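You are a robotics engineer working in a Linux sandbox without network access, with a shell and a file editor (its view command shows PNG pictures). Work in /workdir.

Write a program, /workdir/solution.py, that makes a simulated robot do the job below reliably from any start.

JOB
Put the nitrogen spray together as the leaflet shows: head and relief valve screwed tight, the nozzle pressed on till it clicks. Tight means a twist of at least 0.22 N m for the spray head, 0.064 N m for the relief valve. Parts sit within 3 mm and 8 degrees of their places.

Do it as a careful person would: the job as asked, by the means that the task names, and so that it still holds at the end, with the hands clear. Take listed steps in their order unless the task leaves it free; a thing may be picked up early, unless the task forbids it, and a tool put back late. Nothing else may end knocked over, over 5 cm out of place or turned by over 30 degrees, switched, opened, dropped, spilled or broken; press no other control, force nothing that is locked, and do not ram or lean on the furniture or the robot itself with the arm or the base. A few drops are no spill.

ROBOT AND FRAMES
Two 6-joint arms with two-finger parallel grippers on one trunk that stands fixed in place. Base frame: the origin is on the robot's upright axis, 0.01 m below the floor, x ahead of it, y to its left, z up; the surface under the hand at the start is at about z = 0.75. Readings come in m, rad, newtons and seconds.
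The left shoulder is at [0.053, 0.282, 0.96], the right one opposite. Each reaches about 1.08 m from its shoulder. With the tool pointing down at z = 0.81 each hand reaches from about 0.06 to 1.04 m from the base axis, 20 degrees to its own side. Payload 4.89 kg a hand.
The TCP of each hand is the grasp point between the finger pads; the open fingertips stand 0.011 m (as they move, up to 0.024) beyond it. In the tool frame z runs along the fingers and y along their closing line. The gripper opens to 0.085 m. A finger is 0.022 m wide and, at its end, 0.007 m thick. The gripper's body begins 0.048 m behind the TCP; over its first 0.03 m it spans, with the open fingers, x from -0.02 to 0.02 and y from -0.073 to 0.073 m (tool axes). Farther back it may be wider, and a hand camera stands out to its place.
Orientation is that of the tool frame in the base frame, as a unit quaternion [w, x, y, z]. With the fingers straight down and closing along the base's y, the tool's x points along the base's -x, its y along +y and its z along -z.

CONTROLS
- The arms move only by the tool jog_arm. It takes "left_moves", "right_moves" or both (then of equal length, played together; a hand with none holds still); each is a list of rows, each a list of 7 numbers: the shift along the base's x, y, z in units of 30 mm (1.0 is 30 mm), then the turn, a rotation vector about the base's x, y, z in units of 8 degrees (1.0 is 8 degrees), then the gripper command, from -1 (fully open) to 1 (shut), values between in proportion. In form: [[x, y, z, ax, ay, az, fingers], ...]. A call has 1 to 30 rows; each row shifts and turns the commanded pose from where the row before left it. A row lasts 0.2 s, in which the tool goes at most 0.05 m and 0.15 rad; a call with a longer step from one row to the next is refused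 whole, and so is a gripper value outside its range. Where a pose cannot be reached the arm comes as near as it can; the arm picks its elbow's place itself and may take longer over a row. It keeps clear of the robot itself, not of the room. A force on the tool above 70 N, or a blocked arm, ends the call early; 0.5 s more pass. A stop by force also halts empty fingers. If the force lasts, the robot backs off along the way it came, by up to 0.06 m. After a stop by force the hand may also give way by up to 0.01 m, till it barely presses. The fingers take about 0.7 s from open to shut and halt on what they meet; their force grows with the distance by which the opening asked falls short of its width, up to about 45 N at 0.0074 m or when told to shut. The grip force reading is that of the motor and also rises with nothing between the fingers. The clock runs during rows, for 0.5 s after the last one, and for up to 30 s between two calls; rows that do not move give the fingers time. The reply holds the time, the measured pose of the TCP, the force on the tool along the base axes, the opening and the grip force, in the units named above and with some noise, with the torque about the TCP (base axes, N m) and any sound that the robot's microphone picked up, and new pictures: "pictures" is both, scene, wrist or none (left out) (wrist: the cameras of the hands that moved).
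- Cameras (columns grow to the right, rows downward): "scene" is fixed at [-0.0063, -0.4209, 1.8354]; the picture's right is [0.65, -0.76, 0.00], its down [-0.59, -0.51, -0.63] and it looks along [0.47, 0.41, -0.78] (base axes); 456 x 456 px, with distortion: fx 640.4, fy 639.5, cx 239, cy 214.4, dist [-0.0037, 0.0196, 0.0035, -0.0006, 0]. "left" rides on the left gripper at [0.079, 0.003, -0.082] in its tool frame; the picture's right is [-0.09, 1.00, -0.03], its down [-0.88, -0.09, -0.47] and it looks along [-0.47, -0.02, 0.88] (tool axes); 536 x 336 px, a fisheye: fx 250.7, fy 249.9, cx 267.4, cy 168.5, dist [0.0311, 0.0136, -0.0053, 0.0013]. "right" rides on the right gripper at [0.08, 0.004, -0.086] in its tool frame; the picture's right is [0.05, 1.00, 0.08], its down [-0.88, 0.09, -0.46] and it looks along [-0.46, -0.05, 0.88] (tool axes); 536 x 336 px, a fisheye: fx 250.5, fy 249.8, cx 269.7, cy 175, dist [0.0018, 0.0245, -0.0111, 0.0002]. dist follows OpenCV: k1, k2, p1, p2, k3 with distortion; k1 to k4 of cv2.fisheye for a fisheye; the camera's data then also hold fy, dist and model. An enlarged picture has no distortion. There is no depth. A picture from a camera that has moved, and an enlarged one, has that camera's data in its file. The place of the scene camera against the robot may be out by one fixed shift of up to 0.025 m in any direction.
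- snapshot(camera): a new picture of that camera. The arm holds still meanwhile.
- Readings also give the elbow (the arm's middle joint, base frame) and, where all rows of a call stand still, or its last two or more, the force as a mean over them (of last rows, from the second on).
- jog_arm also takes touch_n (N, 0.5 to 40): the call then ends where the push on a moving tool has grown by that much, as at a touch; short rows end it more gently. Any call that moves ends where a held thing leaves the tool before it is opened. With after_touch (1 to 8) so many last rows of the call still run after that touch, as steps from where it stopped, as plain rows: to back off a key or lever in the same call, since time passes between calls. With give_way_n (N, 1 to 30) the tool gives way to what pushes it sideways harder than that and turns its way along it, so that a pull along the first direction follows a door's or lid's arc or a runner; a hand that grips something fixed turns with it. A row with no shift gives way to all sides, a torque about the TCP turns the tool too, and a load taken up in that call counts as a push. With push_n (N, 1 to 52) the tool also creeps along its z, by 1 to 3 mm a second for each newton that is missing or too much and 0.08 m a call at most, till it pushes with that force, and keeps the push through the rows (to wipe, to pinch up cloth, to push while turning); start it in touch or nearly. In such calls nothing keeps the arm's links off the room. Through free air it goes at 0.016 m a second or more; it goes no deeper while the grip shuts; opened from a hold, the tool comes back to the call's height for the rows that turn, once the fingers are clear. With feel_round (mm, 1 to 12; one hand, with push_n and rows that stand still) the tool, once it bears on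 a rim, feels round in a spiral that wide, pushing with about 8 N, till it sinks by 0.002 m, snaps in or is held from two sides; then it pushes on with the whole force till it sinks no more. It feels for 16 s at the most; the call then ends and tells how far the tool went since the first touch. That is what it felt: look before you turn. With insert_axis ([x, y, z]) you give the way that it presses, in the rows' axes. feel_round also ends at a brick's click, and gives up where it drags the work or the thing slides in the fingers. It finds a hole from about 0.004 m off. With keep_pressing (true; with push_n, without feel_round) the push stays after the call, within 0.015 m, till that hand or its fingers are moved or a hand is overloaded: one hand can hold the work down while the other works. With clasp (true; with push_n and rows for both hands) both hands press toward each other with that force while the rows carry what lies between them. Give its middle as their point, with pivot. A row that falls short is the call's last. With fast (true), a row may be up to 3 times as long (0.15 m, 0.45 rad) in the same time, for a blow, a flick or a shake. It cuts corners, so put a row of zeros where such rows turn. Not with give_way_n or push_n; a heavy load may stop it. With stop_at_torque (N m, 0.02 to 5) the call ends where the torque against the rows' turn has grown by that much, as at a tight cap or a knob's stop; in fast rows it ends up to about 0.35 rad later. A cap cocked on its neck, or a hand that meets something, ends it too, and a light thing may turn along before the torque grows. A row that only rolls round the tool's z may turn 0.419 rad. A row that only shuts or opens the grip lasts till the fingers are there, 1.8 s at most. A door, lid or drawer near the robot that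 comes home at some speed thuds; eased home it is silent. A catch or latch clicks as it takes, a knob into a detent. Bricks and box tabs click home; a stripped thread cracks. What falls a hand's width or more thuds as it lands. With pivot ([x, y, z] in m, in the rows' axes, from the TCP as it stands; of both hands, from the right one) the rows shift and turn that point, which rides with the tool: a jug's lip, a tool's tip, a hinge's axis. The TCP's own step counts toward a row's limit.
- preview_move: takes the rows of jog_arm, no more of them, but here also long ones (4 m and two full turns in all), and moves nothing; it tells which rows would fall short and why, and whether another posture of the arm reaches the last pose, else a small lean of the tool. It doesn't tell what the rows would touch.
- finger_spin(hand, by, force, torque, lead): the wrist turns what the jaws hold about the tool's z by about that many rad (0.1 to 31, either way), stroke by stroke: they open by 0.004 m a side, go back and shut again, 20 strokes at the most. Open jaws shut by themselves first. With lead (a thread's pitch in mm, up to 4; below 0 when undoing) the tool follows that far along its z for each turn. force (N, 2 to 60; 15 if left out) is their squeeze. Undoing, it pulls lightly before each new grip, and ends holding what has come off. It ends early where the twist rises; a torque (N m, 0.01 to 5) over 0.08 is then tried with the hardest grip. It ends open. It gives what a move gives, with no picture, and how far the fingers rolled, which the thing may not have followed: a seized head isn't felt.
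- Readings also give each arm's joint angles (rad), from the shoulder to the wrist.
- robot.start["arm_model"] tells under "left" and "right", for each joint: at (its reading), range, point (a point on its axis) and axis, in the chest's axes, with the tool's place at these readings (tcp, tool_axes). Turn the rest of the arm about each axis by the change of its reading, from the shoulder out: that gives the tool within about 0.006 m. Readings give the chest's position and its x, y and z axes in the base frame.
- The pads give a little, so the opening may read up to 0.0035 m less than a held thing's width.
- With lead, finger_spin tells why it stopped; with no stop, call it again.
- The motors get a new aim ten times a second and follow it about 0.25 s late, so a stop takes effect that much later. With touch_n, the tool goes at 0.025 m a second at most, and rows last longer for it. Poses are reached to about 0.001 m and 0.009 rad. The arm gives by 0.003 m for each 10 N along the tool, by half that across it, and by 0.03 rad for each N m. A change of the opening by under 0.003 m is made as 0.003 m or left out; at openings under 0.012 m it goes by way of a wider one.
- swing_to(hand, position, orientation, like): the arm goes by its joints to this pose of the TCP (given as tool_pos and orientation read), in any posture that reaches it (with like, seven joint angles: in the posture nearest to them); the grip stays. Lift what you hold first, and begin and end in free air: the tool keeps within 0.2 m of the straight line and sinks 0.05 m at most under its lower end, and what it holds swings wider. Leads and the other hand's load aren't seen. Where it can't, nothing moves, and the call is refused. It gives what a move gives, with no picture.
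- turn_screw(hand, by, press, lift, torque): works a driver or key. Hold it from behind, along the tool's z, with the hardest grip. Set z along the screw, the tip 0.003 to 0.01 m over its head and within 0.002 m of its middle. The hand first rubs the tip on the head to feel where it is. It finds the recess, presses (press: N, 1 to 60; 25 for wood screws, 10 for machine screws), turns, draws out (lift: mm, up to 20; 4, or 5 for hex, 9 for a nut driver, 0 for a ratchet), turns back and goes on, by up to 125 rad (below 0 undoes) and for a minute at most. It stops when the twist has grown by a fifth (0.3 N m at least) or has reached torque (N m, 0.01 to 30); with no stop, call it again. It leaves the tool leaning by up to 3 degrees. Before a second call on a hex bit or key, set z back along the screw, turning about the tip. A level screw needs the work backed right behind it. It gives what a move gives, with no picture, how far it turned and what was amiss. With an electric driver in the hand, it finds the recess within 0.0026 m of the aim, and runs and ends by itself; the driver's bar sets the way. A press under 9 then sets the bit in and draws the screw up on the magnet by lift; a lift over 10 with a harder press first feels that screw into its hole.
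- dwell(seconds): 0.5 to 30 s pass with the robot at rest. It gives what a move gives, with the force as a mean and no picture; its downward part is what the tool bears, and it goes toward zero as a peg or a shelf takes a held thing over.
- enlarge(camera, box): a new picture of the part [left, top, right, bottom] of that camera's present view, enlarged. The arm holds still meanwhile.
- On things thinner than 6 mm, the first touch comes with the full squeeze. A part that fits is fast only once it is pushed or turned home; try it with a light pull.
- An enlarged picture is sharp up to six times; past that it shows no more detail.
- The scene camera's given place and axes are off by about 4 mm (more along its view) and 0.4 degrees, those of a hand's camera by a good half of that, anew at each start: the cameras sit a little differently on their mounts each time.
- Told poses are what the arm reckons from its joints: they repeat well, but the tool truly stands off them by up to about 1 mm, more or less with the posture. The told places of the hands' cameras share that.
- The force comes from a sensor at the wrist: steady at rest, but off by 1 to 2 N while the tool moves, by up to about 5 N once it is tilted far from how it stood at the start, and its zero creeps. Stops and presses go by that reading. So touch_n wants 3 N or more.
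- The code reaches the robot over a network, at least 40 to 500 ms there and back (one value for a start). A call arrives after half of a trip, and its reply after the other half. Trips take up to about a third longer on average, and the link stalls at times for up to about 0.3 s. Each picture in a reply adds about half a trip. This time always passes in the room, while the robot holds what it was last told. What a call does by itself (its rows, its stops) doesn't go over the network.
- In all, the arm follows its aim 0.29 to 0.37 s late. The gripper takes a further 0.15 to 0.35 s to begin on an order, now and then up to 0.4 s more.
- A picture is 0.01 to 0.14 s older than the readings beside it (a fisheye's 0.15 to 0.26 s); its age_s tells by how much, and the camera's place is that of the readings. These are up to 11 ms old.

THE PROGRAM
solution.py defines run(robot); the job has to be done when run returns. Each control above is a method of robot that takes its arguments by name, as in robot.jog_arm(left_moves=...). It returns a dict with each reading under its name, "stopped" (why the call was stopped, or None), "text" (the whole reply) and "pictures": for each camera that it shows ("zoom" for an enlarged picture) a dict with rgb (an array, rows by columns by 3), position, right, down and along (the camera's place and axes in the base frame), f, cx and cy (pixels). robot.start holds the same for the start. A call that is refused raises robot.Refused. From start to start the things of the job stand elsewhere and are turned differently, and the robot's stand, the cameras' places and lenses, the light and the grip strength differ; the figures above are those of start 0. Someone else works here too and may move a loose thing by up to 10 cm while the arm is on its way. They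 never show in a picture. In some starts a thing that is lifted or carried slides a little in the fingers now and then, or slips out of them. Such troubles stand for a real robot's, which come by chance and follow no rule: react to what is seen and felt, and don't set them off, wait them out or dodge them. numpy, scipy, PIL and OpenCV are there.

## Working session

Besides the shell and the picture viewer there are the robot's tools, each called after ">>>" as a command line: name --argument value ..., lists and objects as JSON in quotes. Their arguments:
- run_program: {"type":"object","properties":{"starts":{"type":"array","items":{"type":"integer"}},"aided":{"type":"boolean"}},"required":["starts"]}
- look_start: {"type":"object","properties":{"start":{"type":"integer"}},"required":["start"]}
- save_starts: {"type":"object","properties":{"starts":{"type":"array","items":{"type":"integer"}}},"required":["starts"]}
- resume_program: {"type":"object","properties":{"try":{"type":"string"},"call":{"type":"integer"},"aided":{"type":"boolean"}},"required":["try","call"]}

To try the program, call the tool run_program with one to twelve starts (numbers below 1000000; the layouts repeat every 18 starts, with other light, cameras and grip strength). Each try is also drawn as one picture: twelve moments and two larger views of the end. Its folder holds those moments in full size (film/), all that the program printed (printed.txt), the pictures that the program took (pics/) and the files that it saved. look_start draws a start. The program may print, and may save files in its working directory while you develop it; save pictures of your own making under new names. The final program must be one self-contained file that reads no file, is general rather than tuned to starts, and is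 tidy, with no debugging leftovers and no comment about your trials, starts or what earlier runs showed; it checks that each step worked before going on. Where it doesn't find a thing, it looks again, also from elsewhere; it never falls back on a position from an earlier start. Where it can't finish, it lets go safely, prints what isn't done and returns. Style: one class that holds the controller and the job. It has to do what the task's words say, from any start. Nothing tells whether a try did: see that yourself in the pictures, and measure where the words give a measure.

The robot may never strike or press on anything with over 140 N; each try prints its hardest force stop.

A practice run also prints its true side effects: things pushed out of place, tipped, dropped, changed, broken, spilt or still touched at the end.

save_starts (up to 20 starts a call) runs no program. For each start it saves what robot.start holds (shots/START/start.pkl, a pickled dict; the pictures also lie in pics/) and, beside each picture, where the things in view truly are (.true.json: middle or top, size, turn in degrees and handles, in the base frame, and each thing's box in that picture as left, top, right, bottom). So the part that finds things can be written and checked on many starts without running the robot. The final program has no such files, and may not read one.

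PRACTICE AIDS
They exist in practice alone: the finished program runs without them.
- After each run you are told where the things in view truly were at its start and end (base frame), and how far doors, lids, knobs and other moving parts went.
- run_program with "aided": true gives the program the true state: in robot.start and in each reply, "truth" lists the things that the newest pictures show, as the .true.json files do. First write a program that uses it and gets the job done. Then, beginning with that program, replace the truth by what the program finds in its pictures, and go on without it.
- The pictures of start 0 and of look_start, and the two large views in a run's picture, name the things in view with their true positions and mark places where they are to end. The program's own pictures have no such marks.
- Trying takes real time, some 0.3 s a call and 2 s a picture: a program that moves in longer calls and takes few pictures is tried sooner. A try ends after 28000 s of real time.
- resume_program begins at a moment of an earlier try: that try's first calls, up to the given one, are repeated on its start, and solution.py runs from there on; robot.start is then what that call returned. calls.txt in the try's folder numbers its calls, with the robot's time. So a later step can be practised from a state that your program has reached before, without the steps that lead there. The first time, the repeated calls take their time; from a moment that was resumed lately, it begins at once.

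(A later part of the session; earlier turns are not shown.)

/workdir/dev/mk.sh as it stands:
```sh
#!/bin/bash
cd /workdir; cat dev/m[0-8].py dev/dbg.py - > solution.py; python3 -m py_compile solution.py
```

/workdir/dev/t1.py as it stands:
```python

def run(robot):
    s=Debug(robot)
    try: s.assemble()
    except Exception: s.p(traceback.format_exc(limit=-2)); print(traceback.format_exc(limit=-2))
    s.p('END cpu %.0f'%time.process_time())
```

>>> run_program --starts '[5,6,7,8,9,10,11,12,13,14,15,17]' --aided true

```text
start 5: the program ran to its end; ended at 1572 s after 638 calls; force stops 0; side effects: none; picture: runs/031_start5/film.png
truly, at the start (base frame, m): sealing ring middle [0.787, -0.023, 0.76], turned -77.0 degrees; dip tube middle [0.654, 0.0, 0.755], turned -82.0 degrees; spray head middle [0.618, 0.205, 0.776], turned -23.0 degrees; relief valve middle [0.745, 0.205, 0.758], turned -111.0 degrees; spray nozzle middle [0.871, 0.106, 0.746], turned -3.0 degrees; nitrogen spray leaflet middle [0.453, 0.094, 0.872], turned 88.0 degrees
truly, at the end (base frame, m): sealing ring middle [0.769, 0.119, 0.853], turned 118.0 degrees; dip tube middle [0.767, 0.118, 0.827], turned -7.0 degrees; spray head middle [0.771, 0.114, 0.882], turned -137.0 degrees; relief valve middle [0.78, 0.13, 0.91], turned 9.0 degrees; spray nozzle middle [0.745, 0.097, 0.923], turned -138.0 degrees; blue lead middle [0.624, 0.615, 0.745]; blue plug middle [0.599, 0.737, 0.749], turned -23.0 degrees; blue plug middle [0.701, 0.695, 0.749], turned 164.0 degrees; black plug middle [0.757, -0.508, 0.749], turned 3.0 degrees; black plug middle [0.784, -0.521, 0.749], turned -11.0 degrees; red lead middle [0.767, 0.636, 0.745]
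The ring is in place.
The tube is in place.
The head is in place.
The valve is in place.
The nozzle is in place.

start 6: the program ran to its end; ended at 1086 s after 546 calls; force stops 0; side effects: none; picture: runs/031_start6/film.png
truly, at the start (base frame, m): sealing ring middle [0.649, 0.136, 0.763], turned 104.0 degrees; dip tube middle [0.828, 0.028, 0.758], turned -30.0 degrees; spray head middle [0.768, 0.101, 0.78], turned -56.0 degrees; relief valve middle [0.706, -0.052, 0.762], turned 159.0 degrees; spray nozzle middle [0.615, -0.172, 0.75], turned -141.0 degrees; spray canister middle [0.692, 0.003, 0.81], turned -77.0 degrees; yellow lead middle [0.472, 0.469, 0.749]; black lead middle [0.624, 0.554, 0.749]; nitrogen spray board middle [0.728, 0.012, 0.797], turned -77.0 degrees; yellow plug middle [0.491, 0.574, 0.753], turned 13.0 degrees; black plug middle [0.53, 0.606, 0.753], turned -146.0 degrees; yellow plug middle [0.435, 0.589, 0.753], turned 124.0 degrees
truly, at the end (base frame, m): sealing ring middle [0.696, 0.003, 0.854], turned 82.0 degrees; dip tube middle [0.696, 0.003, 0.829], turned -109.0 degrees; spray head middle [0.699, -0.001, 0.882], turned -147.0 degrees; relief valve middle [0.71, 0.012, 0.91], turned -75.0 degrees; spray nozzle middle [0.67, -0.014, 0.922], turned -147.0 degrees; yellow plug middle [0.491, 0.574, 0.753], turned 13.0 degrees; black plug middle [0.53, 0.606, 0.753], turned -146.0 degrees; black lead middle [0.624, 0.554, 0.749]; black plug middle [0.57, 0.644, 0.753], turned -129.0 degrees; yellow plug middle [0.435, 0.589, 0.753], turned 124.0 degrees; yellow lead middle [0.472, 0.469, 0.749]; red lead middle [0.764, -0.511, 0.749]; red plug middle [0.767, -0.619, 0.753], turned 130.0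 degrees
The ring is in place.
The tube is in place.
The head is in place.
The valve is in place.
The nozzle is in place.

start 7: the program ran to its end; ended at 971 s after 504 calls; force stops 0; side effects: none; picture: runs/031_start7/film.png
truly, at the start (base frame, m): sealing ring middle [0.784, -0.191, 0.751], turned -78.0 degrees; dip tube middle [0.687, -0.105, 0.751], turned -128.0 degrees; spray head middle [0.651, 0.12, 0.769], turned -106.0 degrees; relief valve middle [0.86, -0.029, 0.742], turned 106.0 degrees; spray nozzle middle [0.768, 0.08, 0.745], turned -84.0 degrees; nitrogen spray leaflet middle [0.475, 0.025, 0.866], turned 91.0 degrees; spray canister middle [0.768, -0.045, 0.801], turned 94.0 degrees; nitrogen spray board middle [0.728, -0.048, 0.788], turned 94.0 degrees
truly, at the end (base frame, m): sealing ring middle [0.774, -0.04, 0.848], turned -75.0 degrees; dip tube middle [0.773, -0.04, 0.822], turned 169.0 degrees; spray head middle [0.769, -0.044, 0.879], turned 139.0 degrees; relief valve middle [0.786, -0.052, 0.908], turned -94.0 degrees; spray nozzle middle [0.748, -0.019, 0.921], turned 139.0 degrees; blue plug middle [0.639, 0.599, 0.74], turned -173.0 degrees; blue lead middle [0.679, 0.502, 0.736]; blue plug middle [0.713, 0.616, 0.74], turned -166.0 degrees; red plug middle [0.748, 0.578, 0.74], turned -35.0 degrees; black plug middle [0.717, -0.687, 0.74], turned -41.0 degrees
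The ring is in place.
The tube is in place.
The head is in place.
The valve is in place.
The nozzle is in place.

start 8: the program ran to its end; ended at 865 s after 413 calls; force stops 0; side effects: none; picture: runs/031_start8/film.png
truly, at the start (base frame, m): sealing ring middle [0.774, 0.039, 0.761], turned -77.0 degrees; dip tube middle [0.64, 0.372, 0.76], turned 115.0 degrees; spray head middle [0.635, 0.303, 0.778], turned 172.0 degrees; relief valve middle [0.731, 0.303, 0.759], turned -123.0 degrees; spray nozzle middle [0.718, 0.248, 0.755], turned 172.0 degrees; nitrogen spray leaflet middle [0.473, 0.092, 0.874], turned 96.0 degrees; blue lead middle [0.592, 0.653, 0.745]; spray canister middle [0.74, 0.179, 0.811], turned 99.0 degrees; blue plug middle [0.638, 0.749, 0.749], turned -42.0 degrees; blue plug middle [0.588, 0.763, 0.749], turned -172.0 degrees
truly, at the end (base frame, m): sealing ring middle [0.747, 0.176, 0.857], turned -103.0 degrees; dip tube middle [0.747, 0.176, 0.831], turned -29.0 degrees; spray head middle [0.745, 0.171, 0.888], turned 159.0 degrees; relief valve middle [0.763, 0.169, 0.917], turned -61.0 degrees; spray nozzle middle [0.716, 0.188, 0.93], turned 159.0 degrees; blue lead middle [0.592, 0.653, 0.745]; blue plug middle [0.588, 0.763, 0.749], turned -172.0 degrees; blue plug middle [0.638, 0.749, 0.749], turned -42.0 degrees
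The ring is in place.
The tube is in place.
The head is in place.
The valve is in place.
The nozzle is in place.

start 9: the program ran to its end; ended at 994 s after 468 calls; force stops 0; side effects: none; picture: runs/031_start9/film.png
truly, at the start (base frame, m): sealing ring middle [0.658, 0.146, 0.758], turned -50.0 degrees; dip tube middle [0.858, -0.066, 0.753], turned -109.0 degrees; spray head middle [0.77, 0.05, 0.775], turned -16.0 degrees; relief valve middle [0.578, 0.061, 0.749], turned 93.0 degrees; spray nozzle middle [0.693, -0.162, 0.752], turned 81.0 degrees; spray canister middle [0.697, 0.014, 0.806], turned -78.0 degrees
truly, at the end (base frame, m): sealing ring middle [0.701, 0.012, 0.85], turned -62.0 degrees; dip tube middle [0.701, 0.011, 0.825], turned 12.0 degrees; spray head middle [0.705, 0.013, 0.879], turned -64.0 degrees; relief valve middle [0.693, 0.027, 0.907], turned -148.0 degrees; spray nozzle middle [0.714, -0.016, 0.92], turned -65.0 degrees; yellow plug middle [0.526, 0.569, 0.747], turned -175.0 degrees; yellow plug middle [0.516, 0.616, 0.747], turned -15.0 degrees; black plug middle [0.575, 0.622, 0.747], turned 170.0 degrees; yellow lead middle [0.516, 0.492, 0.744]; black lead middle [0.619, 0.526, 0.743]; black plug middle [0.618, 0.632, 0.747], turned 171.0 degrees; red plug middle [0.762, -0.609, 0.747], turned 127.0 degrees; red lead middle [0.761, -0.502, 0.743]
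The ring is in place.
The tube is in place.
The head is in place.
The valve is in place.
The nozzle is in place.

start 10: the program ran to its end; ended at 987 s after 431 calls; force stops 0; side effects: none; picture: runs/031_start10/film.png
truly, at the start (base frame, m): sealing ring middle [0.81, -0.178, 0.766], turned 97.0 degrees; dip tube middle [0.646, -0.122, 0.762], turned 49.0 degrees; spray head middle [0.667, -0.045, 0.783], turned -161.0 degrees; relief valve middle [0.824, 0.176, 0.764], turned -22.0 degrees; spray nozzle middle [0.876, 0.018, 0.752], turned 176.0 degrees; nitrogen spray leaflet middle [0.485, -0.063, 0.874], turned 94.0 degrees; spray canister middle [0.782, -0.039, 0.814], turned 95.0 degrees
truly, at the end (base frame, m): sealing ring middle [0.786, -0.036, 0.859], turned 98.0 degrees; dip tube middle [0.787, -0.036, 0.834], turned 19.0 degrees; spray head middle [0.791, -0.033, 0.889], turned -51.0 degrees; relief valve middle [0.776, -0.023, 0.917], turned 72.0 degrees; spray nozzle middle [0.808, -0.062, 0.929], turned -52.0 degrees; blue plug middle [0.663, 0.551, 0.754], turned -158.0 degrees; blue plug middle [0.679, 0.596, 0.754], turned -150.0 degrees; blue lead middle [0.732, 0.497, 0.754]; red plug middle [0.749, 0.584, 0.755], turned -43.0 degrees; black plug middle [0.738, -0.656, 0.755], turned -6.0 degrees; black lead middle [0.762, -0.541, 0.751]; red plug middle [0.793, 0.588, 0.755], turned -46.0 degrees; red lead middle [0.781, 0.481, 0.751]
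The ring is in place.
The tube is in place.
The head is in place.
The valve is in place.
The nozzle is in place.

start 11: the program ran to its end; ended at 1096 s after 422 calls; force stops 0; side effects: none; picture: runs/031_start11/film.png
truly, at the start (base frame, m): sealing ring middle [0.733, -0.243, 0.751], turned -102.0 degrees; dip tube middle [0.553, -0.11, 0.743], turned 155.0 degrees; spray head middle [0.638, 0.048, 0.769], turned 45.0 degrees; relief valve middle [0.839, 0.032, 0.742], turned 66.0 degrees; spray nozzle middle [0.716, 0.024, 0.745], turned 55.0 degrees; spray canister middle [0.739, -0.097, 0.801], turned 83.0 degrees; nitrogen spray leaflet middle [0.429, -0.069, 0.864], turned 88.0 degrees; nitrogen spray board middle [0.699, -0.092, 0.788], turned 83.0 degrees
truly, at the end (base frame, m): sealing ring middle [0.744, -0.096, 0.848], turned -110.0 degrees; dip tube middle [0.742, -0.096, 0.822], turned -125.0 degrees; spray head middle [0.747, -0.094, 0.878], turned -63.0 degrees; relief valve middle [0.734, -0.08, 0.907], turned -147.0 degrees; spray nozzle middle [0.757, -0.126, 0.92], turned -66.0 degrees; black lead middle [0.56, -0.646, 0.736]; black plug middle [0.67, -0.645, 0.739], turned 62.0 degrees; black plug middle [0.628, -0.737, 0.739], turned -3.0 degrees; blue lead middle [0.752, 0.466, 0.736]; blue plug middle [0.78, 0.569, 0.739], turned 160.0 degrees; yellow lead middle [0.759, -0.646, 0.736]
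The ring is in place.
The tube is in place.
The head is in place.
The valve is in place.
The nozzle is in place.

start 12: the program ran to its end; ended at 918 s after 440 calls; force stops 0; side effects: none; picture: runs/031_start12/film.png
truly, at the start (base frame, m): sealing ring middle [0.687, 0.194, 0.756], turned 82.0 degrees; dip tube middle [0.784, 0.05, 0.754], turned -131.0 degrees; spray head middle [0.725, -0.156, 0.772], turned -6.0 degrees; relief valve middle [0.585, 0.057, 0.749], turned 167.0 degrees; spray nozzle middle [0.536, -0.121, 0.742], turned 130.0 degrees; spray canister middle [0.671, 0.057, 0.803], turned -102.0 degrees; red lead middle [0.52, -0.44, 0.741]
truly, at the end (base frame, m): sealing ring middle [0.673, 0.057, 0.847], turned 72.0 degrees; dip tube middle [0.674, 0.057, 0.822], turned 148.0 degrees; spray head middle [0.671, 0.06, 0.876], turned 44.0 degrees; relief valve middle [0.662, 0.045, 0.904], turned 46.0 degrees; spray nozzle middle [0.696, 0.079, 0.916], turned 45.0 degrees; red plug middle [0.521, -0.548, 0.745], turned 125.0 degrees; blue plug middle [0.577, -0.611, 0.745], turned -1.0 degrees; red plug middle [0.478, -0.539, 0.745], turned 115.0 degrees; blue plug middle [0.615, -0.617, 0.745], turned -24.0 degrees; blue lead middle [0.637, -0.518, 0.741]; red lead middle [0.52, -0.44, 0.741]; yellow plug middle [0.735, 0.654, 0.745], turned -155.0 degrees
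The ring is in place.
The tube is in place.
The head is in place.
The valve is in place.
The nozzle is in place.

start 13: the program ran to its end; ended at 993 s after 421 calls; force stops 0; side effects: none; picture: runs/031_start13/film.png
truly, at the start (base frame, m): sealing ring middle [0.802, -0.196, 0.767], turned -96.0 degrees; dip tube middle [0.691, -0.05, 0.766], turned 164.0 degrees; spray head middle [0.694, -0.132, 0.783], turned 161.0 degrees; relief valve middle [0.875, -0.143, 0.757], turned -29.0 degrees; spray nozzle middle [0.799, 0.035, 0.761], turned -57.0 degrees; nitrogen spray leaflet middle [0.487, -0.098, 0.881], turned 84.0 degrees; black lead middle [0.758, -0.569, 0.752]; spray canister middle [0.795, -0.057, 0.815], turned 89.0 degrees; black plug middle [0.694, -0.651, 0.756], turned -24.0 degrees; nitrogen spray board middle [0.756, -0.057, 0.802], turned 89.0 degrees
truly, at the end (base frame, m): sealing ring middle [0.8, -0.057, 0.86], turned -95.0 degrees; dip tube middle [0.798, -0.056, 0.834], turned -128.0 degrees; spray head middle [0.797, -0.051, 0.889], turned 10.0 degrees; relief valve middle [0.781, -0.059, 0.917], turned -140.0 degrees; spray nozzle middle [0.829, -0.051, 0.93], turned 9.0 degrees; blue plug middle [0.694, 0.546, 0.756], turned 58.0 degrees; black plug middle [0.694, -0.651, 0.756], turned -24.0 degrees; black lead middle [0.758, -0.569, 0.752]; blue plug middle [0.764, 0.608, 0.756], turned -144.0 degrees; blue lead middle [0.793, 0.495, 0.752]
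The ring is in place.
The tube is in place.
The head is in place.
The valve is in place.
The nozzle is in place.

start 14: the program ran to its end; ended at 1004 s after 430 calls; force stops 0; side effects: none; picture: runs/031_start14/film.png
truly, at the start (base frame, m): sealing ring middle [0.747, 0.026, 0.76], turned -97.0 degrees; dip tube middle [0.886, -0.048, 0.759], turned -4.0 degrees; spray head middle [0.824, 0.126, 0.776], turned 2.0 degrees; relief valve middle [0.791, -0.021, 0.758], turned 157.0 degrees; spray nozzle middle [0.679, -0.138, 0.747], turned -44.0 degrees; spray canister middle [0.772, -0.11, 0.806], turned -81.0 degrees; yellow lead middle [0.55, 0.434, 0.745]; black plug middle [0.666, 0.46, 0.749], turned -135.0 degrees; black lead middle [0.775, 0.427, 0.745]
truly, at the end (base frame, m): sealing ring middle [0.778, -0.101, 0.85], turned -133.0 degrees; dip tube middle [0.778, -0.102, 0.825], turned -27.0 degrees; spray head middle [0.776, -0.106, 0.878], turned 159.0 degrees; relief valve middle [0.794, -0.108, 0.905], turned 129.0 degrees; spray nozzle middle [0.75, -0.09, 0.917], turned 157.0 degrees; yellow plug middle [0.597, 0.529, 0.749], turned -50.0 degrees; yellow plug middle [0.632, 0.52, 0.749], turned -31.0 degrees; yellow lead middle [0.55, 0.434, 0.745]; black plug middle [0.666, 0.46, 0.749], turned -135.0 degrees; red lead middle [0.725, -0.601, 0.745]; black plug middle [0.747, 0.54, 0.749], turned 171.0 degrees; red plug middle [0.755, -0.694, 0.749], turned -136.0 degrees
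The ring is in place.
The tube is in place.
The head is in place.
The valve is in place.
The nozzle is in place.

start 15: the program ran to its end; ended at 1016 s after 436 calls; force stops 0; side effects: none; picture: runs/031_start15/film.png
truly, at the start (base frame, m): sealing ring middle [0.788, -0.126, 0.761], turned -98.0 degrees; dip tube middle [0.685, -0.033, 0.784], turned 70.0 degrees; spray head middle [0.675, 0.003, 0.777], turned 2.0 degrees; relief valve middle [0.819, 0.116, 0.759], turned 21.0 degrees; spray nozzle middle [0.878, -0.084, 0.748], turned 100.0 degrees; nitrogen spray leaflet middle [0.498, -0.065, 0.871], turned 95.0 degrees; black lead middle [0.725, -0.498, 0.747]; spray canister middle [0.779, 0.012, 0.808], turned 89.0 degrees; nitrogen spray board middle [0.742, 0.013, 0.795], turned 89.0 degrees; yellow lead middle [0.84, -0.528, 0.747]; black plug middle [0.741, -0.594, 0.75], turned -170.0 degrees; black plug middle [0.718, -0.608, 0.75], turned -13.0 degrees
truly, at the end (base frame, m): sealing ring middle [0.782, 0.009, 0.852], turned -100.0 degrees; dip tube middle [0.783, 0.009, 0.827], turned -73.0 degrees; spray head middle [0.788, 0.009, 0.88], turned -85.0 degrees; relief valve middle [0.782, 0.025, 0.907], turned -99.0 degrees; spray nozzle middle [0.786, -0.022, 0.919], turned -85.0 degrees; blue plug middle [0.688, 0.615, 0.75], turned 10.0 degrees; black plug middle [0.718, -0.608, 0.75], turned -13.0 degrees; black lead middle [0.725, -0.498, 0.747]; black plug middle [0.741, -0.594, 0.75], turned -170.0 degrees; blue lead middle [0.764, 0.537, 0.747]; blue plug middle [0.767, 0.655, 0.75], turned -160.0 degrees; yellow plug middle [0.796, -0.62, 0.75], turned -6.0 degrees
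The ring is in place.
The tube is in place.
The head is in place.
The valve is in place.
The nozzle is in place.

start 17: the program ran to its end; ended at 1089 s after 480 calls; force stops 0; side effects: none; picture: runs/031_start17/film.png
truly, at the start (base frame, m): sealing ring middle [0.819, -0.188, 0.755], turned -96.0 degrees; dip tube middle [0.65, -0.173, 0.746], turned -44.0 degrees; spray head middle [0.71, 0.01, 0.772], turned -8.0 degrees; relief valve middle [0.915, 0.053, 0.746], turned -83.0 degrees; spray nozzle middle [0.781, 0.021, 0.749], turned 63.0 degrees; nitrogen spray leaflet middle [0.506, -0.07, 0.869], turned 87.0 degrees; spray canister middle [0.814, -0.043, 0.803], turned 88.0 degrees; nitrogen spray board middle [0.776, -0.042, 0.79], turned 88.0 degrees
truly, at the end (base frame, m): sealing ring middle [0.816, -0.043, 0.848], turned -158.0 degrees; dip tube middle [0.818, -0.043, 0.823], turned -85.0 degrees; spray head middle [0.813, -0.041, 0.877], turned 78.0 degrees; relief valve middle [0.814, -0.059, 0.906], turned -106.0 degrees; spray nozzle middle [0.824, -0.011, 0.918], turned 78.0 degrees; black plug middle [0.675, -0.667, 0.743], turned -46.0 degrees; black lead middle [0.745, -0.586, 0.74]; black plug middle [0.731, -0.693, 0.743], turned -35.0 degrees
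The ring is in place.
The tube is in place.
The head is in place.
The valve is in place.
The nozzle is in place.
```

```bash
cd /workdir; ls; ls dev; wc -l dev/m[0-9].py; cat dev/go.sh; ls runs | tail -20
```

```text
__pycache__
dev
pics
runs
shots
solution.py
start0
view
H.pkl
bak1
cal.pkl
chk.py
dbg.py
ed.py
go.sh
m0.py
m1.py
m2.py
m3.py
m4.py
m5.py
m9.py
mk.sh
o.sh
off.py
old
pose.pkl
pose_true.pkl
show.py
t1.py
tile.py
  264 dev/m0.py
  272 dev/m1.py
  256 dev/m2.py
  238 dev/m3.py
  332 dev/m4.py
  161 dev/m5.py
    4 dev/m9.py
 1527 total
#!/bin/bash
cd /workdir/dev; ./mk.sh < t1.py; cd ..; sed -i 's/for attempt in range(12):/for attempt in range(7):/' solution.py; python3 -m py_compile solution.py; date
029_start6
029_start7
030_start0
030_start1
030_start2
030_start3
030_start4
030_start6
031_start10
031_start11
031_start12
031_start13
031_start14
031_start15
031_start17
031_start5
031_start6
031_start7
031_start8
031_start9
```

```bash
cd /workdir; cat dev/m0.py dev/m1.py
```

```text
"""Assembles the nitrogen spray: sealing ring, dip tube, head, relief valve, nozzle."""

import heapq
import itertools
from types import SimpleNamespace as Record

import cv2
import numpy as np
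from numpy import pi, radians
from numpy.linalg import inv
from scipy import ndimage
from scipy.optimize import least_squares
from scipy.spatial import ConvexHull, KDTree
from scipy.spatial.transform import Rotation

X, Y, Z = np.eye(3)
PARTS = ("ring", "tube", "head", "valve", "nozzle")  # in the leaflet's order
HANDS = ("left", "right")
OTHER = {"left": "right", "right": "left"}
WIDE_OPEN = 0.085
HALF_FINGER = 0.011
PAD_SPHERES = 40
ARM_GIVE = 0.00055  # m by which the aim has to lead the tool for each N of push
LEAFLET_WIDTH, LEAFLET_HEIGHT = 0.42, 0.265
SPOUT_ROOT, SPOUT_AXIS = np.array([[3.9, 0, 35.2], [0.948, 0, 0.317]])  # on the nozzle, mm
RING_WALL = 22.3  # mm from its middle
GOOD_MATCH = 0.42  # share of a thing's outline that has to lie on edges of the pictures

# Motions that a fit may use: rows of a shift and a turn, in base axes.
ANY_WAY = np.eye(6)
SHIFT, SLIDE, SLIDE_AND_TURN, UPRIGHT = (ANY_WAY[rows] for rows in ([0, 1, 2], [0, 1], [0, 1, 5], [0, 1, 2, 5]))


def norm(v):
    return np.sqrt(dot(v, v))


def dot(a, b):
    return np.einsum("...i,...i", a, b)


def unit(v):
    return v / np.maximum(norm(v), 1e-12)[..., None]


def heading(angle):
    return np.stack([np.cos(angle), np.sin(angle), np.zeros_like(angle, float)], axis=-1)


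def angles(count):
    return np.arange(count) * 2 * pi / count


def bearing(v):
    return np.arctan2(v[..., 1], v[..., 0])


def wrap(angle):
    return (angle + pi) % (2 * pi) - pi


def directions(count, rises):
    """Straight up, and count directions all round for each angle over the horizon, in degrees."""
    return np.vstack([Z, *[np.cos(rise) * heading(angles(count)) + np.sin(rise) * Z for rise in radians(rises)]])


def turned(vector):
    return Rotation.from_rotvec(vector).as_matrix()


def turn_between(a, b):
    """Rotation vector, in base axes, that takes pose a to pose b."""
    return Rotation.from_matrix(b[..., :3, :3] @ np.swapaxes(a[..., :3, :3], -1, -2)).as_rotvec()


def pose_of(place=np.zeros(3), axes=np.eye(3)):
    """4 x 4 pose, or a stack of them."""
    place = np.asarray(place, float)
    pose = np.zeros(np.broadcast_shapes(place.shape[:-1], axes.shape[:-2]) + (4, 4))
    pose[..., :3, :3], pose[..., :3, 3], pose[..., 3, 3] = axes, place, 1
    return pose


def camera_pose(picture):
    return pose_of(picture["position"], np.array([picture[axis] for axis in ("right", "down", "along")]).T)


def axes_of(z, x):
    """Axes with the given z, and x as near to the given x as may be."""
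    z, x = np.broadcast_arrays(unit(z), x)
    y = unit(np.cross(z, x))
    return np.stack([np.cross(y, z), y, z], axis=-1)


def shifted(pose, shift):
    return pose_of(pose[..., :3, 3] + shift, pose[..., :3, :3])


def spun(pose, angle):
    """The pose turned about its own z."""
    return pose @ pose_of(axes=turned(np.multiply.outer(angle, Z)))


def placed(pose, points):
    """A point, or rows of points, of the pose's frame in the base frame."""
    if np.ndim(points) == 1:
        return pose[..., :3, :3] @ points + pose[..., :3, 3]
    return points @ np.swapaxes(pose[..., :3, :3], -1, -2) + pose[..., None, :3, 3]


def grid(low, high, step):
    return np.stack(np.meshgrid(*[np.arange(a, b, step) for a, b in zip(low, high)], indexing="ij"), axis=-1)


def cylinder_gap(points, start, end, radius):
    """Signed distance of points from a flat-ended cylinder."""
    length, off = norm(end - start), points - (start + end) / 2
    along = off @ (end - start) / length
    out = np.sqrt(np.abs(dot(off, off) - along ** 2)) - radius
    along = np.abs(along) - length / 2
    return np.where((out > 0) & (along > 0), np.sqrt(out ** 2 + along ** 2), np.maximum(out, along))


def hidden_by(faces, eye, points):
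    """Whether a convex body lies between the eye and each point."""
    a, b = faces[:, :3] @ eye + faces[:, 3] - 0.0003, points @ faces[:, :3].T + faces[:, 3] - 0.0003
    share = a / (a - b + 1e-12)
    return np.where(b < a, share, 0).max(axis=1) < np.minimum(np.where(b > a, share, 1).min(axis=1), 1)


def sample(image, pixels):
    return cv2.remap(image, np.float32(pixels), None, cv2.INTER_LINEAR, borderMode=cv2.BORDER_REPLICATE)


def finger_length(opening):
    """How far the fingertips stand beyond the TCP."""
    return np.interp(opening, [0, 0.008, 0.02, 0.04, 0.06, 0.085], [0.0238, 0.0242, 0.0239, 0.0223, 0.0187, 0.0106])


def hand_spheres(opening):
    """Gripper and camera as rows of x, y, z, radius in the tool frame; the first PAD_SPHERES are the pads."""
    half, tip = opening / 2, finger_length(opening)
    swing = np.interp(opening, [0, WIDE_OPEN], [0.68, -0.12])
    knuckle = np.array([0.0306 + 0.0317 * np.cos(swing), -0.084 + 0.0317 * np.sin(swing)])
    outer, inner = np.array([half + 0.0253, tip - 0.051]), np.array([half + 0.0078, tip - 0.045])
    quarter = [(x, half + y, tip - 0.0005, 0.0005) for x in (0.0035, 0.0105) for y in (0.0005, 0.0065)]
    quarter += [(x, half + 0.0035, tip - back, 0.0037) for x in (0.0025, 0.0073) for back in (0.0037, 0.010)]
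    quarter += [(0.006, half + r, tip - back, r) for back, r in ((0.018, 0.0055), (0.029, 0.0065))]
    quarter += [(0.006, *p, 0.008) for p in np.linspace(outer, knuckle, 4)]
    quarter += [(0.012, *p, 0.008) for p in np.linspace(inner, (0.0127, -0.077), 4)[:3]]
    spheres = [(i * x, j * y, z, r) for x, y, z, r in quarter for i in (1, -1) for j in (1, -1)]
    spheres += [(0, y, -0.085, 0.029) for y in (0.017, -0.017)]
    spheres += [(0, 0, -0.104, 0.042), (0, 0, -0.13, 0.043), (-0.036, 0, -0.125, 0.02)]
    spheres += [(0.055, 0, -0.112, 0.017), (0.085, 0, -0.096, 0.025)]
    return np.array(spheres)


def hand_boxes(opening):
    """Corners of boxes, in the tool frame, that cover the gripper in a picture."""
    half, tip = 500 * opening, 1000 * finger_length(opening)
    boxes = [box((-42, 42), (-45, 45), (-140, -78)), box((-21, 21), (-45, 45), (-80, -62))]
    for side in (1, -1):
        boxes += [np.vstack([box((-11.5, 11.5), (side * (half - 0.3), side * (half + thick)), (z,))
                             for z, thick in ((tip + 0.5, 8), (tip - 45, 17))]),
                  box((-21, 21), (side * (half + 1), side * (half + 45)), (-85, tip - 37))]
    return boxes


def lathe(*profile, foot=(0, 0, 0), axis=Z):
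    """Points of a round body, from (radius, height) pairs; all in mm."""
    around = heading(angles(48)) @ axes_of(axis, Y).T
    return np.vstack([foot + radius * around + height * axis for radius, height in profile]) / 1000


def box(xs, ys, zs):
    return np.array(list(itertools.product(xs, ys, zs))) / 1000


def piece(points, tint=None, outlined=True):
    """A convex piece of a thing, the colour that sets it off from its ground, and whether its outline shows."""
    solid = np.ptp(points, axis=0).min() > 0
    faces = np.unique(ConvexHull(points).equations.round(6), axis=0) if solid else None
    return Record(points=points, faces=faces, tint=tint, outlined=outlined)


def post(radius, low, high, x=0, y=0):
    return (x, y, low), (x, y, high), radius


def handle(width, front, tilts=(-40, -25, -12, 0, 12, 24, 35, 48, 58, 75, 90), kind="across", early=0, to_mount=False):
    """A place to grip a part by; in mm and degrees.

    front is the height of the fingertips on the part, tilts are those of the fingers from square to its axis,
    and early is how far over its seat it has to be let go, if it can be mounted in this grip.
    """
    return Record(width=width, front=front, tilts=tilts, kind=kind, early=early, to_mount=to_mount)


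DRAWN_BACK = pose_of(-0.04 * Z)

# The things at full size, in mm, each upright on its own origin.
#   pieces: what the cameras see; bulk: cylinders to keep clear of; middle: height of its coloured part's middle;
#   span: its largest extent; handles: places to grip it by, the best first;
#   rests: rises of its axis, in degrees, at which it can be put down;
#   seat: the thing it goes on, the place there, the heights at which it is clear above the seat, is about to
#   enter it, sits on it loosely and is home, and the push (N) with which it is set on;
#   crown: how it is gripped from above on its seat: width, height of the fingertips, opening;
#   thread: pitch; push (N) and last torque (N m) for running it down; push, step and torque for tightening it.
THINGS = {
    "board": Record(
        pieces=[piece(box((-250, 250), (-110, 110), (0,)), "board")],
        bulk=[post(19, 0, 106, -130, 40), post(3.5, 0, 12, 190, -50),
              ((-154, -85, 3), (-154, -16, 3), 4), ((-136, -85, 3), (-136, -16, 3), 4)],
        middle=0),
    "canister": Record(
        pieces=[piece(lathe((10.9, 121)), "dark"), piece(lathe((18, 104), (18, 120.6)), outlined=False),
                piece(lathe((29, 0), (29, 101), (26, 104)), outlined=False)],
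        bulk=[post(34, 0, 9), post(29.5, 0, 103), post(18, 103, 121)],
        middle=121, span=60),
    "ring": Record(
        pieces=[piece(lathe((27, 0.2), (27.5, 0.7), (27.5, 4.3), (27, 4.8)), "red")],
        bulk=[post(27.5, 0, 5)],
        middle=2.5, span=55, rests=[90],
        handles=[handle(10.3, 1, kind="wall", early=15, to_mount=True)],
        seat=Record(on="canister", x=0, clear=170, mouth=121, loose=105, home=105, push=3.5)),
    "tube": Record(
        pieces=[piece(lathe((1.7, 0), (2.8, 1), (2.8, 89)), "brass"),
                piece(lathe((6.25, 100.7), (6.25, 115.5)), "brass"),
                piece(lathe((14.8, 98), (14.8, 100.7))), piece(lathe((8.5, 89), (10.35, 91), (10.35, 98)))],
        bulk=[post(2.8, 0, 89), post(10.4, 89, 98), post(14.8, 98, 100.7), post(6.25, 100.7, 116)],
        middle=65, span=116, rests=[7],
        handles=[handle(12.5, 102.5, to_mount=True), *[handle(5.6, front) for front in (63, 40, 17)]],
        seat=Record(on="canister", x=0, clear=135, mouth=32, loose=23, home=23, push=3.5)),
    "head": Record(
        pieces=[piece(lathe((28.2, 0), (28.2, 31.3), (26.7, 32.8)), "dark"),
                piece(box((-26, 26), (-7.8, 7.8), (33.2, 45.4))),
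                piece(lathe((2.9, 45.8), (2.9, 53.3), (2, 54.3), foot=(-18, 0, 0)), "brass"),
                piece(lathe((2.9, 45.8), (2.9, 54.1), (2, 55.1), foot=(18, 0, 0))),
                piece(np.vstack([box((-4.5, 4.5), (7,), (41.7, 42.3)), box((-4.5, 4.5), (37.1,), (51.6, 52.2))]))],
        bulk=[post(28, 0, 33), ((-26, 0, 38), (26, 0, 38), 9), post(3, 45, 55, -18), post(3, 45, 55, 18),
              ((-2.5, 7, 40), (-2.5, 38, 50), 2.3), ((2.5, 7, 40), (2.5, 38, 50), 2.3)],
        middle=18, span=75, rests=[90, 0], handles=[handle(55, 9, to_mount=True)],
        seat=Record(on="canister", x=0, clear=150, mouth=124, loose=116.6, home=111.3, push=3.5),
        crown=(55, 34, 90), thread=Record(pitch=2.5, push=15, snug=0.1, final_push=45, step=radians(1), tight=0.22)),
    "valve": Record(
        pieces=[piece(lathe((8.6, 0), (9.3, 0.7), (9.1, 10), (8.8, 18.8), (5.5, 20.8), (0, 22.3)), "brass"),
                piece(lathe((3.2, -0.35)))],
        bulk=[post(9, 0, 22)],
        middle=10.5, span=24, rests=[0, 90],
        handles=[handle(18, 2, to_mount=True), *[handle(22, front, [0], "endwise") for front in (-11, -17, -5)]],
        seat=Record(on="head", x=-18, clear=65, mouth=54.3, loose=49, home=45.7, push=3.5),
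        crown=(18, 6, 27), thread=Record(pitch=1, push=8, snug=0.06, final_push=11, step=radians(2), tight=0.064)),
    "nozzle": Record(
        pieces=[piece(lathe((5.7, 0), (6.3, 0.6), (6.3, 17.6), (3, 21.8)), "blue"),
                piece(lathe((1.4, 20), (1.4, 30))),
                piece(lathe((1.4, 2), (1.4, 34), foot=SPOUT_ROOT, axis=SPOUT_AXIS))],
        bulk=[post(6.3, 0, 20), post(1.5, 20, 34), ((1, 0, 34), (37, 0, 46), 1.5)],
        middle=10, span=55, rests=[0, 90],
        handles=[handle(12.6, 2, to_mount=True), *[handle(2.8, front, [0], "spout") for front in (2, 9, 16)]],
        seat=Record(on="head", x=18, clear=66, mouth=55.3, loose=52.3, home=45.7, push=14),
        crown=(2.8, 22.8, 20)),
}


class SprayAssembly:
    """Controls both arms and their cameras, and does the job."""

    def __init__(self, robot):
        self.robot = robot
        self.reading = dict(robot.start)
        self.random = np.random.default_rng(0)
        self.arms = {hand: self.measure_arm(hand) for hand in HANDS}
        self.scale = 0.96  # size of the things against THINGS, till it is measured
        self.poses = {"board": pose_of(0.77 * Z)}
        self.leaflet = np.array([[-1, 0, 0, -0.33], [0, 0, 1, 1.02]])  # till it is found, all room over the table
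        self.solids = {}
        self.shapes = {name: thing.pieces for name, thing in THINGS.items()}
        self.fitted = {}  # poses of the parts on the canister, in its frame
        self.news = ""  # sounds and stops since the last part was picked up

    # ---------------------------------------------------------------- what stands where

    def metres(self, millimetres):
        return np.multiply(millimetres, self.scale / 1000)

    @property
    def floor(self):
        return self.poses["board"][2, 3]

    def middle(self, name, pose):
        return placed(pose, self.metres(THINGS[name].middle * Z))

    def focus(self, name, pose):
        """The middle of what shows of a thing: of an upright tube, only its top does."""
        return placed(pose, self.metres(102 * Z)) if name == "tube" and pose[2, 2] > 0.85 else self.middle(name, pose)

    def note(self, name, pose):
        self.poses[name] = pose
        self.solids[name] = [(*placed(pose, self.metres([start, end])), self.metres(radius))
                             for start, end, radius in THINGS[name].bulk]
        if name == "canister":
            for part, place in self.fitted.items():
                self.note(part, pose @ place)

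    def count_as_fitted(self, name, fitted=True):
        """Makes the part one with the canister, for the cameras too, or loose again."""
        self.fitted[name] = inv(self.poses["canister"]) @ self.poses[name]
        if not fitted:
            del self.fitted[name]
        self.shapes["canister"] = THINGS["canister"].pieces + [
            piece(placed(place, self.scale * each.points) / self.scale, each.tint)
            for part, place in self.fitted.items() for each in THINGS[part].pieces if each.faces is not None]

    def spheres(self, name, pose):
        """The thing as rows of x, y, z, radius."""
        rows = []
        for start, end, radius in THINGS[name].bulk:
            size = min(radius, norm(np.subtract(end, start)) / 2)
            inset = size * unit(np.subtract(end, start))
            points = np.linspace(start + inset, end - inset, 2 if size < radius else 6)
            points = points[:, None] + (radius - size) * heading(angles(8 if size < radius else 1))
            rows.append(np.insert(placed(pose, self.metres(points.reshape(-1, 3))), 3, self.metres(size), axis=1))
        return np.vstack(rows)

    def height(self, points):
        """Distance of points from the board and the table."""
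        local = placed(inv(self.poses["board"]), points)
        out, up = norm(np.maximum(abs(local[..., :2]) - self.metres([250, 110]), 0)), local[..., 2]
        return np.where(out > 0, np.minimum(np.hypot(out, np.maximum(up, 0)), up + self.metres(8)), up)

    def gap(self, points, ignore=()):
        """Distance of points from the things that stand on the table."""
        gap = (points @ self.leaflet[:, :3].T - self.leaflet[:, 3]).max(axis=-1)
        for name, cylinders in self.solids.items():
            for cylinder in cylinders if name not in ignore else ():
                gap = np.minimum(gap, cylinder_gap(points, *cylinder))
        return gap

    # ---------------------------------------------------------------- arms

    def measure_arm(self, hand):
        model, picture = self.reading["arm_model"][hand], self.reading["pictures"][hand]
        base, shoulder, _, elbow, forearm_end, knuckle, _ = np.array(model["point"])
        across = np.array(model["axis"][1])
        tcp, along = np.array(model["tcp"]), np.array(model["tool_axes"][2])
        return Record(
            base=base + self.reading["chest position"], offset=(knuckle - base) @ across,
            upper=norm(np.cross(elbow - shoulder, across)), fore=norm(np.cross(forearm_end - elbow, across)),
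            link=norm(np.cross(tcp - knuckle, along)), length=(tcp - knuckle) @ along,
            opening=WIDE_OPEN, held=None, hold=None,
            lens=picture, mount=inv(self.tool(hand)) @ camera_pose(picture), correction=np.eye(4), white=np.ones(3))

    def tool(self, hand):
        w, x, y, z = self.reading[f"{hand}_orientation"]
        return pose_of(self.reading[f"{hand}_tool_pos"], Rotation.from_quat([x, y, z, w]).as_matrix())

    def width(self, hand):
        return self.reading[f"{hand}_gripper_width"]

    def nearer_first(self, point):
        return sorted(HANDS, key=lambda hand: norm(point - self.arms[hand].base))

    def posture(self, hand, poses):
        """For a stack of tool poses: the angle left to the nearest limit, the joints, and the arm as spheres."""
        arm = self.arms[hand]
        side = np.sign(arm.offset)
        x, z = poses[:, :3, 0], poses[:, :3, 2]
        centre = poses[:, :3, 3] - arm.length * z
        off = centre - arm.base
        pan = bearing(off) - np.arcsin(np.clip(arm.offset / norm(off[:, :2]), -1, 1))
        ahead, inward = heading(pan), side * heading(pan + pi / 2)
        link = side * unit(np.cross(z, inward))
        knuckle = centre - arm.link * link
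        out, up = dot(knuckle - arm.base, ahead), knuckle[:, 2] - arm.base[2]
        fold = np.arccos(np.clip((out ** 2 + up ** 2 - arm.upper ** 2 - arm.fore ** 2)
                                 / (2 * arm.upper * arm.fore), -1, 1))
        lean = np.arctan2(out, up) - np.arctan2(arm.fore * np.sin(fold), arm.upper + arm.fore * np.cos(fold))
        nod = lean + fold + np.arctan2(link[:, 2], dot(link, ahead))
        bend = np.arccos(np.clip(dot(z, inward), -1, 1))
        roll = np.arctan2(dot(np.cross(x, link), z), -dot(x, link))
        slack = np.min([fold - 0.22, 2.6 - fold, 4.55 - nod, 5 * (out - 0.15), np.sin(bend) - 0.3, 2.96 - abs(roll)], 0)

        elbow = arm.base + arm.upper * (np.sin(lean)[:, None] * ahead + np.cos(lean)[:, None] * Z)
        wide = abs(arm.offset) * inward
        links = [(arm.base + wide, elbow + wide, 0.066, 9), (elbow + 1.25 * wide, elbow, 0.078, 4),
                 (elbow, knuckle - wide, 0.056, 10), (knuckle - 1.2 * wide, knuckle, 0.054, 5),
                 (knuckle - 0.025 * link, centre, 0.054, 4), (centre - 0.025 * z, centre + 0.085 * z, 0.05, 4)]
        points = np.concatenate([np.linspace(a, b, count, axis=1) for a, b, _, count in links], axis=1)
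        radii = np.concatenate([[radius] * count for *_, radius, count in links])
        return Record(slack=slack, joints=np.stack([pan, lean, fold, nod, bend, roll], axis=-1), roll=roll,
                      points=points, radii=radii)

    def arm_gap(self, hand, points):
        """Distance of points from an arm as it stands."""
        pose, spheres = self.tool(hand), hand_spheres(self.width(hand))
        arm = self.posture(hand, pose[None])
        centres = np.vstack([arm.points[0], placed(pose, spheres[:, :3])])
        square = dot(points, points)[..., None] - 2 * points @ centres.T + dot(centres, centres)
        return (np.sqrt(np.abs(square)) - np.append(arm.radii, spheres[:, 3])).min(axis=-1)

    def clearance(self, hand, poses, slack=0.0):
        """Free room round arm, hand and load at each pose of a journey; -1 where it is out of reach."""
        arm, spheres = self.arms[hand], hand_spheres(self.width(hand))
        if arm.held:
            spheres = np.vstack([spheres, self.spheres(arm.held, inv(arm.hold))])
        body = self.posture(hand, poses)
        points = np.concatenate([placed(poses, spheres[:, :3]), body.points], axis=1)
        gap = np.min([self.gap(points, [arm.held]), self.height(points), self.arm_gap(OTHER[hand], points) - 0.02], 0)
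        return np.where(body.slack > slack, (gap - np.append(spheres[:, 3], body.radii)).min(axis=1), -1)

    def elbow_room(self, hand, poses, opening, ignore=()):
        """Room to spare at each working pose, where the pads may come close to things; below 0 if there is none."""
        spheres, body = hand_spheres(opening), self.posture(hand, poses)
        points = np.concatenate([placed(poses, spheres[:, :3]), body.points], axis=1)
        radii = np.append(spheres[:, 3], body.radii)
        pad, gap, height = np.arange(len(radii)) < PAD_SPHERES, self.gap(points, ignore) - radii, self.height(points) - radii
        spare = np.where(pad, 4 * (gap + 0.001), np.minimum(gap, height) - np.where(radii > 0.01, 0.008, 0.0025))
        return np.where((body.slack > 0.06) & (height.min(axis=1) > 0), spare.min(axis=1), -1)

    def effort(self, hand, poses):
        """A measure of how far the arm has to move to each pose."""
        joints = self.posture(hand, np.array([self.tool(hand), *poses])).joints
        return abs(joints[1:] - joints[0]) @ [0.5, 0.3, 0.2, 0.15, 0.25, 0.25]

    def line(self, hand, start, end, step=0.012):
        """Poses along a straight line, rolling the way round that the wrist allows."""
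        a, b = start[:3, 2], end[:3, 2]
        swing = unit(np.cross(a, b)) * np.arctan2(norm(np.cross(a, b)), a @ b)
        rest = (turned(swing) @ start[:3, :3]).T @ end[:3, :3]
        wrist = np.diff(self.posture(hand, np.array([start, end])).roll)[0]
        roll = wrist + wrap(bearing(rest[:, 0]) - wrist)
        shift = end[:3, 3] - start[:3, 3]
        count = int(max(norm(shift), 0.22 * np.hypot(norm(swing), roll)) / step) + 1
        share = np.linspace(0, 1, count + 1)[:, None]
        return spun(pose_of(start[:3, 3] + share * shift, turned(share * swing) @ start[:3, :3]), share[:, 0] * roll)

    def route(self, hand, goal):
        """Corners of a free way to the goal, or None."""
        ends, base = np.array([self.tool(hand), goal]), self.arms[hand].base
        slack = min(self.posture(hand, ends).slack[0] - 0.02, 0)
        room = self.clearance(hand, ends, slack)
        if room[1] < 0.003:
            return None
        nodes = []
        for end in ends:
            nodes += [shifted(end, -0.05 * end[:3, 2])]
            for lift, pull in ((0.04, 0), (0.09, 0), (0.15, 0), (0.22, 0), (0.09, 0.08), (0.2, 0.1), (0.3, 0.2)):
                nodes += list(pose_of(end[:3, 3] + lift * Z + pull * unit(base - end[:3, 3]), ends[:, :3, :3]))
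        for _ in range(30):
            place = ends[self.random.integers(2), :3, 3] + self.random.uniform([-0.25, -0.25, 0], [0.1, 0.25, 0.3])
            nodes += [pose_of(place, axes_of(-Z, heading(self.random.uniform(-pi, pi))))]
        nodes = np.array(nodes)
        nodes = np.concatenate([ends, nodes[self.clearance(hand, nodes) > 0.02]])
        cost = norm(nodes[:, None, :3, 3] - nodes[:, :3, 3]) + 0.03
        cost += 0.1 * np.array([norm(turn_between(node, nodes)) for node in nodes])
        queue, done = [(0, 0, [0])], set()
        while queue:
            _, spent, way = heapq.heappop(queue)
            if way[-1] in done:
                continue
            if len(way) > 1:
                poses = self.line(hand, nodes[way[-2]], nodes[way[-1]])
                from_ends = norm(poses[:, None, :3, 3] - ends[:, :3, 3])
                need = np.minimum((room - 0.002 + 0.1 * from_ends).min(axis=1), 0.018)
                if any((self.clearance(hand, poses[::skip], slack) < need[::skip]).any() for skip in (4, 1)):
                    continue
            if way[-1] == 1:
                return nodes[way[1:]]
            done.add(way[-1])
            for k in set(range(len(nodes))) - done:
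                further = spent + cost[way[-1], k]
                heapq.heappush(queue, (further + cost[k, 1], further, way + [k]))
        return None

    def call(self, control, **arguments):
        reply = getattr(self.robot, control)(**arguments)
        self.reading.update(reply)
        sounds = [line for line in reply["text"].splitlines() if line.startswith("heard")]
        self.news += "".join(sounds) + (reply["stopped"] or "")
        return reply

    def follow(self, hand, poses, rest=1, **options):
        """Jogs through the poses, then stands still for some rows; returns why it stopped early, or ""."""
        poses = [self.tool(hand), *poses]
        poses = np.array(poses + poses[-1:] * rest)
        rows = np.column_stack([np.diff(poses[:, :3, 3], axis=0) / 0.03,
                                turn_between(poses[:-1], poses[1:]) / radians(8),
                                np.full(len(poses) - 1, 1 - 2 * self.arms[hand].opening / WIDE_OPEN)])
        for batch in np.array_split(rows, -(-len(rows) // 30)):
            stopped = self.call("jog_arm", **{f"{hand}_moves": batch.tolist()}, **options)["stopped"]
            if stopped:
                return stopped
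        return ""

    def move(self, hand, *corners, step=0.03, **options):
        """Straight lines from corner to corner."""
        corners = [self.tool(hand), *corners]
        poses = np.concatenate([self.line(hand, a, b, step) for a, b in zip(corners, corners[1:])])
        return self.follow(hand, poses[1:], **options)

    def rise(self, hand, by, **options):
        return self.move(hand, shifted(self.tool(hand), by * Z), **{"step": 0.012, **options})

    def settle(self, hand, goal, within=0.0005):
        for _ in range(6):
            if norm((self.tool(hand) - goal)[:3, 3] * [1, 1, 0.6]) < within or self.move(hand, goal, touch_n=6):
                break

    def travel(self, hand, goal, **options):
        """Goes to the goal by a free way; tells whether it got there."""
        corners = self.route(hand, goal)
        return (corners is not None and not self.move(hand, *corners, **options)
                and norm((self.tool(hand) - goal)[:3, 3]) < 0.015)

    def go_to_best(self, hand, poses, cost):
        """Travels to the cheapest of the poses that is free; returns its index, or None."""
        order, tries = np.argsort(cost), 0
        for first in range(0, len(order), 30):
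            batch = order[first:first + 30]
            for index in batch[self.clearance(hand, poses[batch]) > 0.025][:1]:
                if self.travel(hand, poses[index], rest=5):
                    return index
                tries += 1
                if tries == 4:
                    return None
        return None

    def grip(self, hand, opening):
        self.arms[hand].opening = float(np.clip(opening, 0, WIDE_OPEN))
        self.follow(hand, [])
        return self.width(hand)

    def park(self, hand):
        goal = pose_of([0.55, 0.55 * np.sign(self.arms[hand].base[1]), 1.12], axes_of(-Z, -X))
        return norm((self.tool(hand) - goal)[:3, 3]) < 0.02 or self.travel(hand, goal)
```

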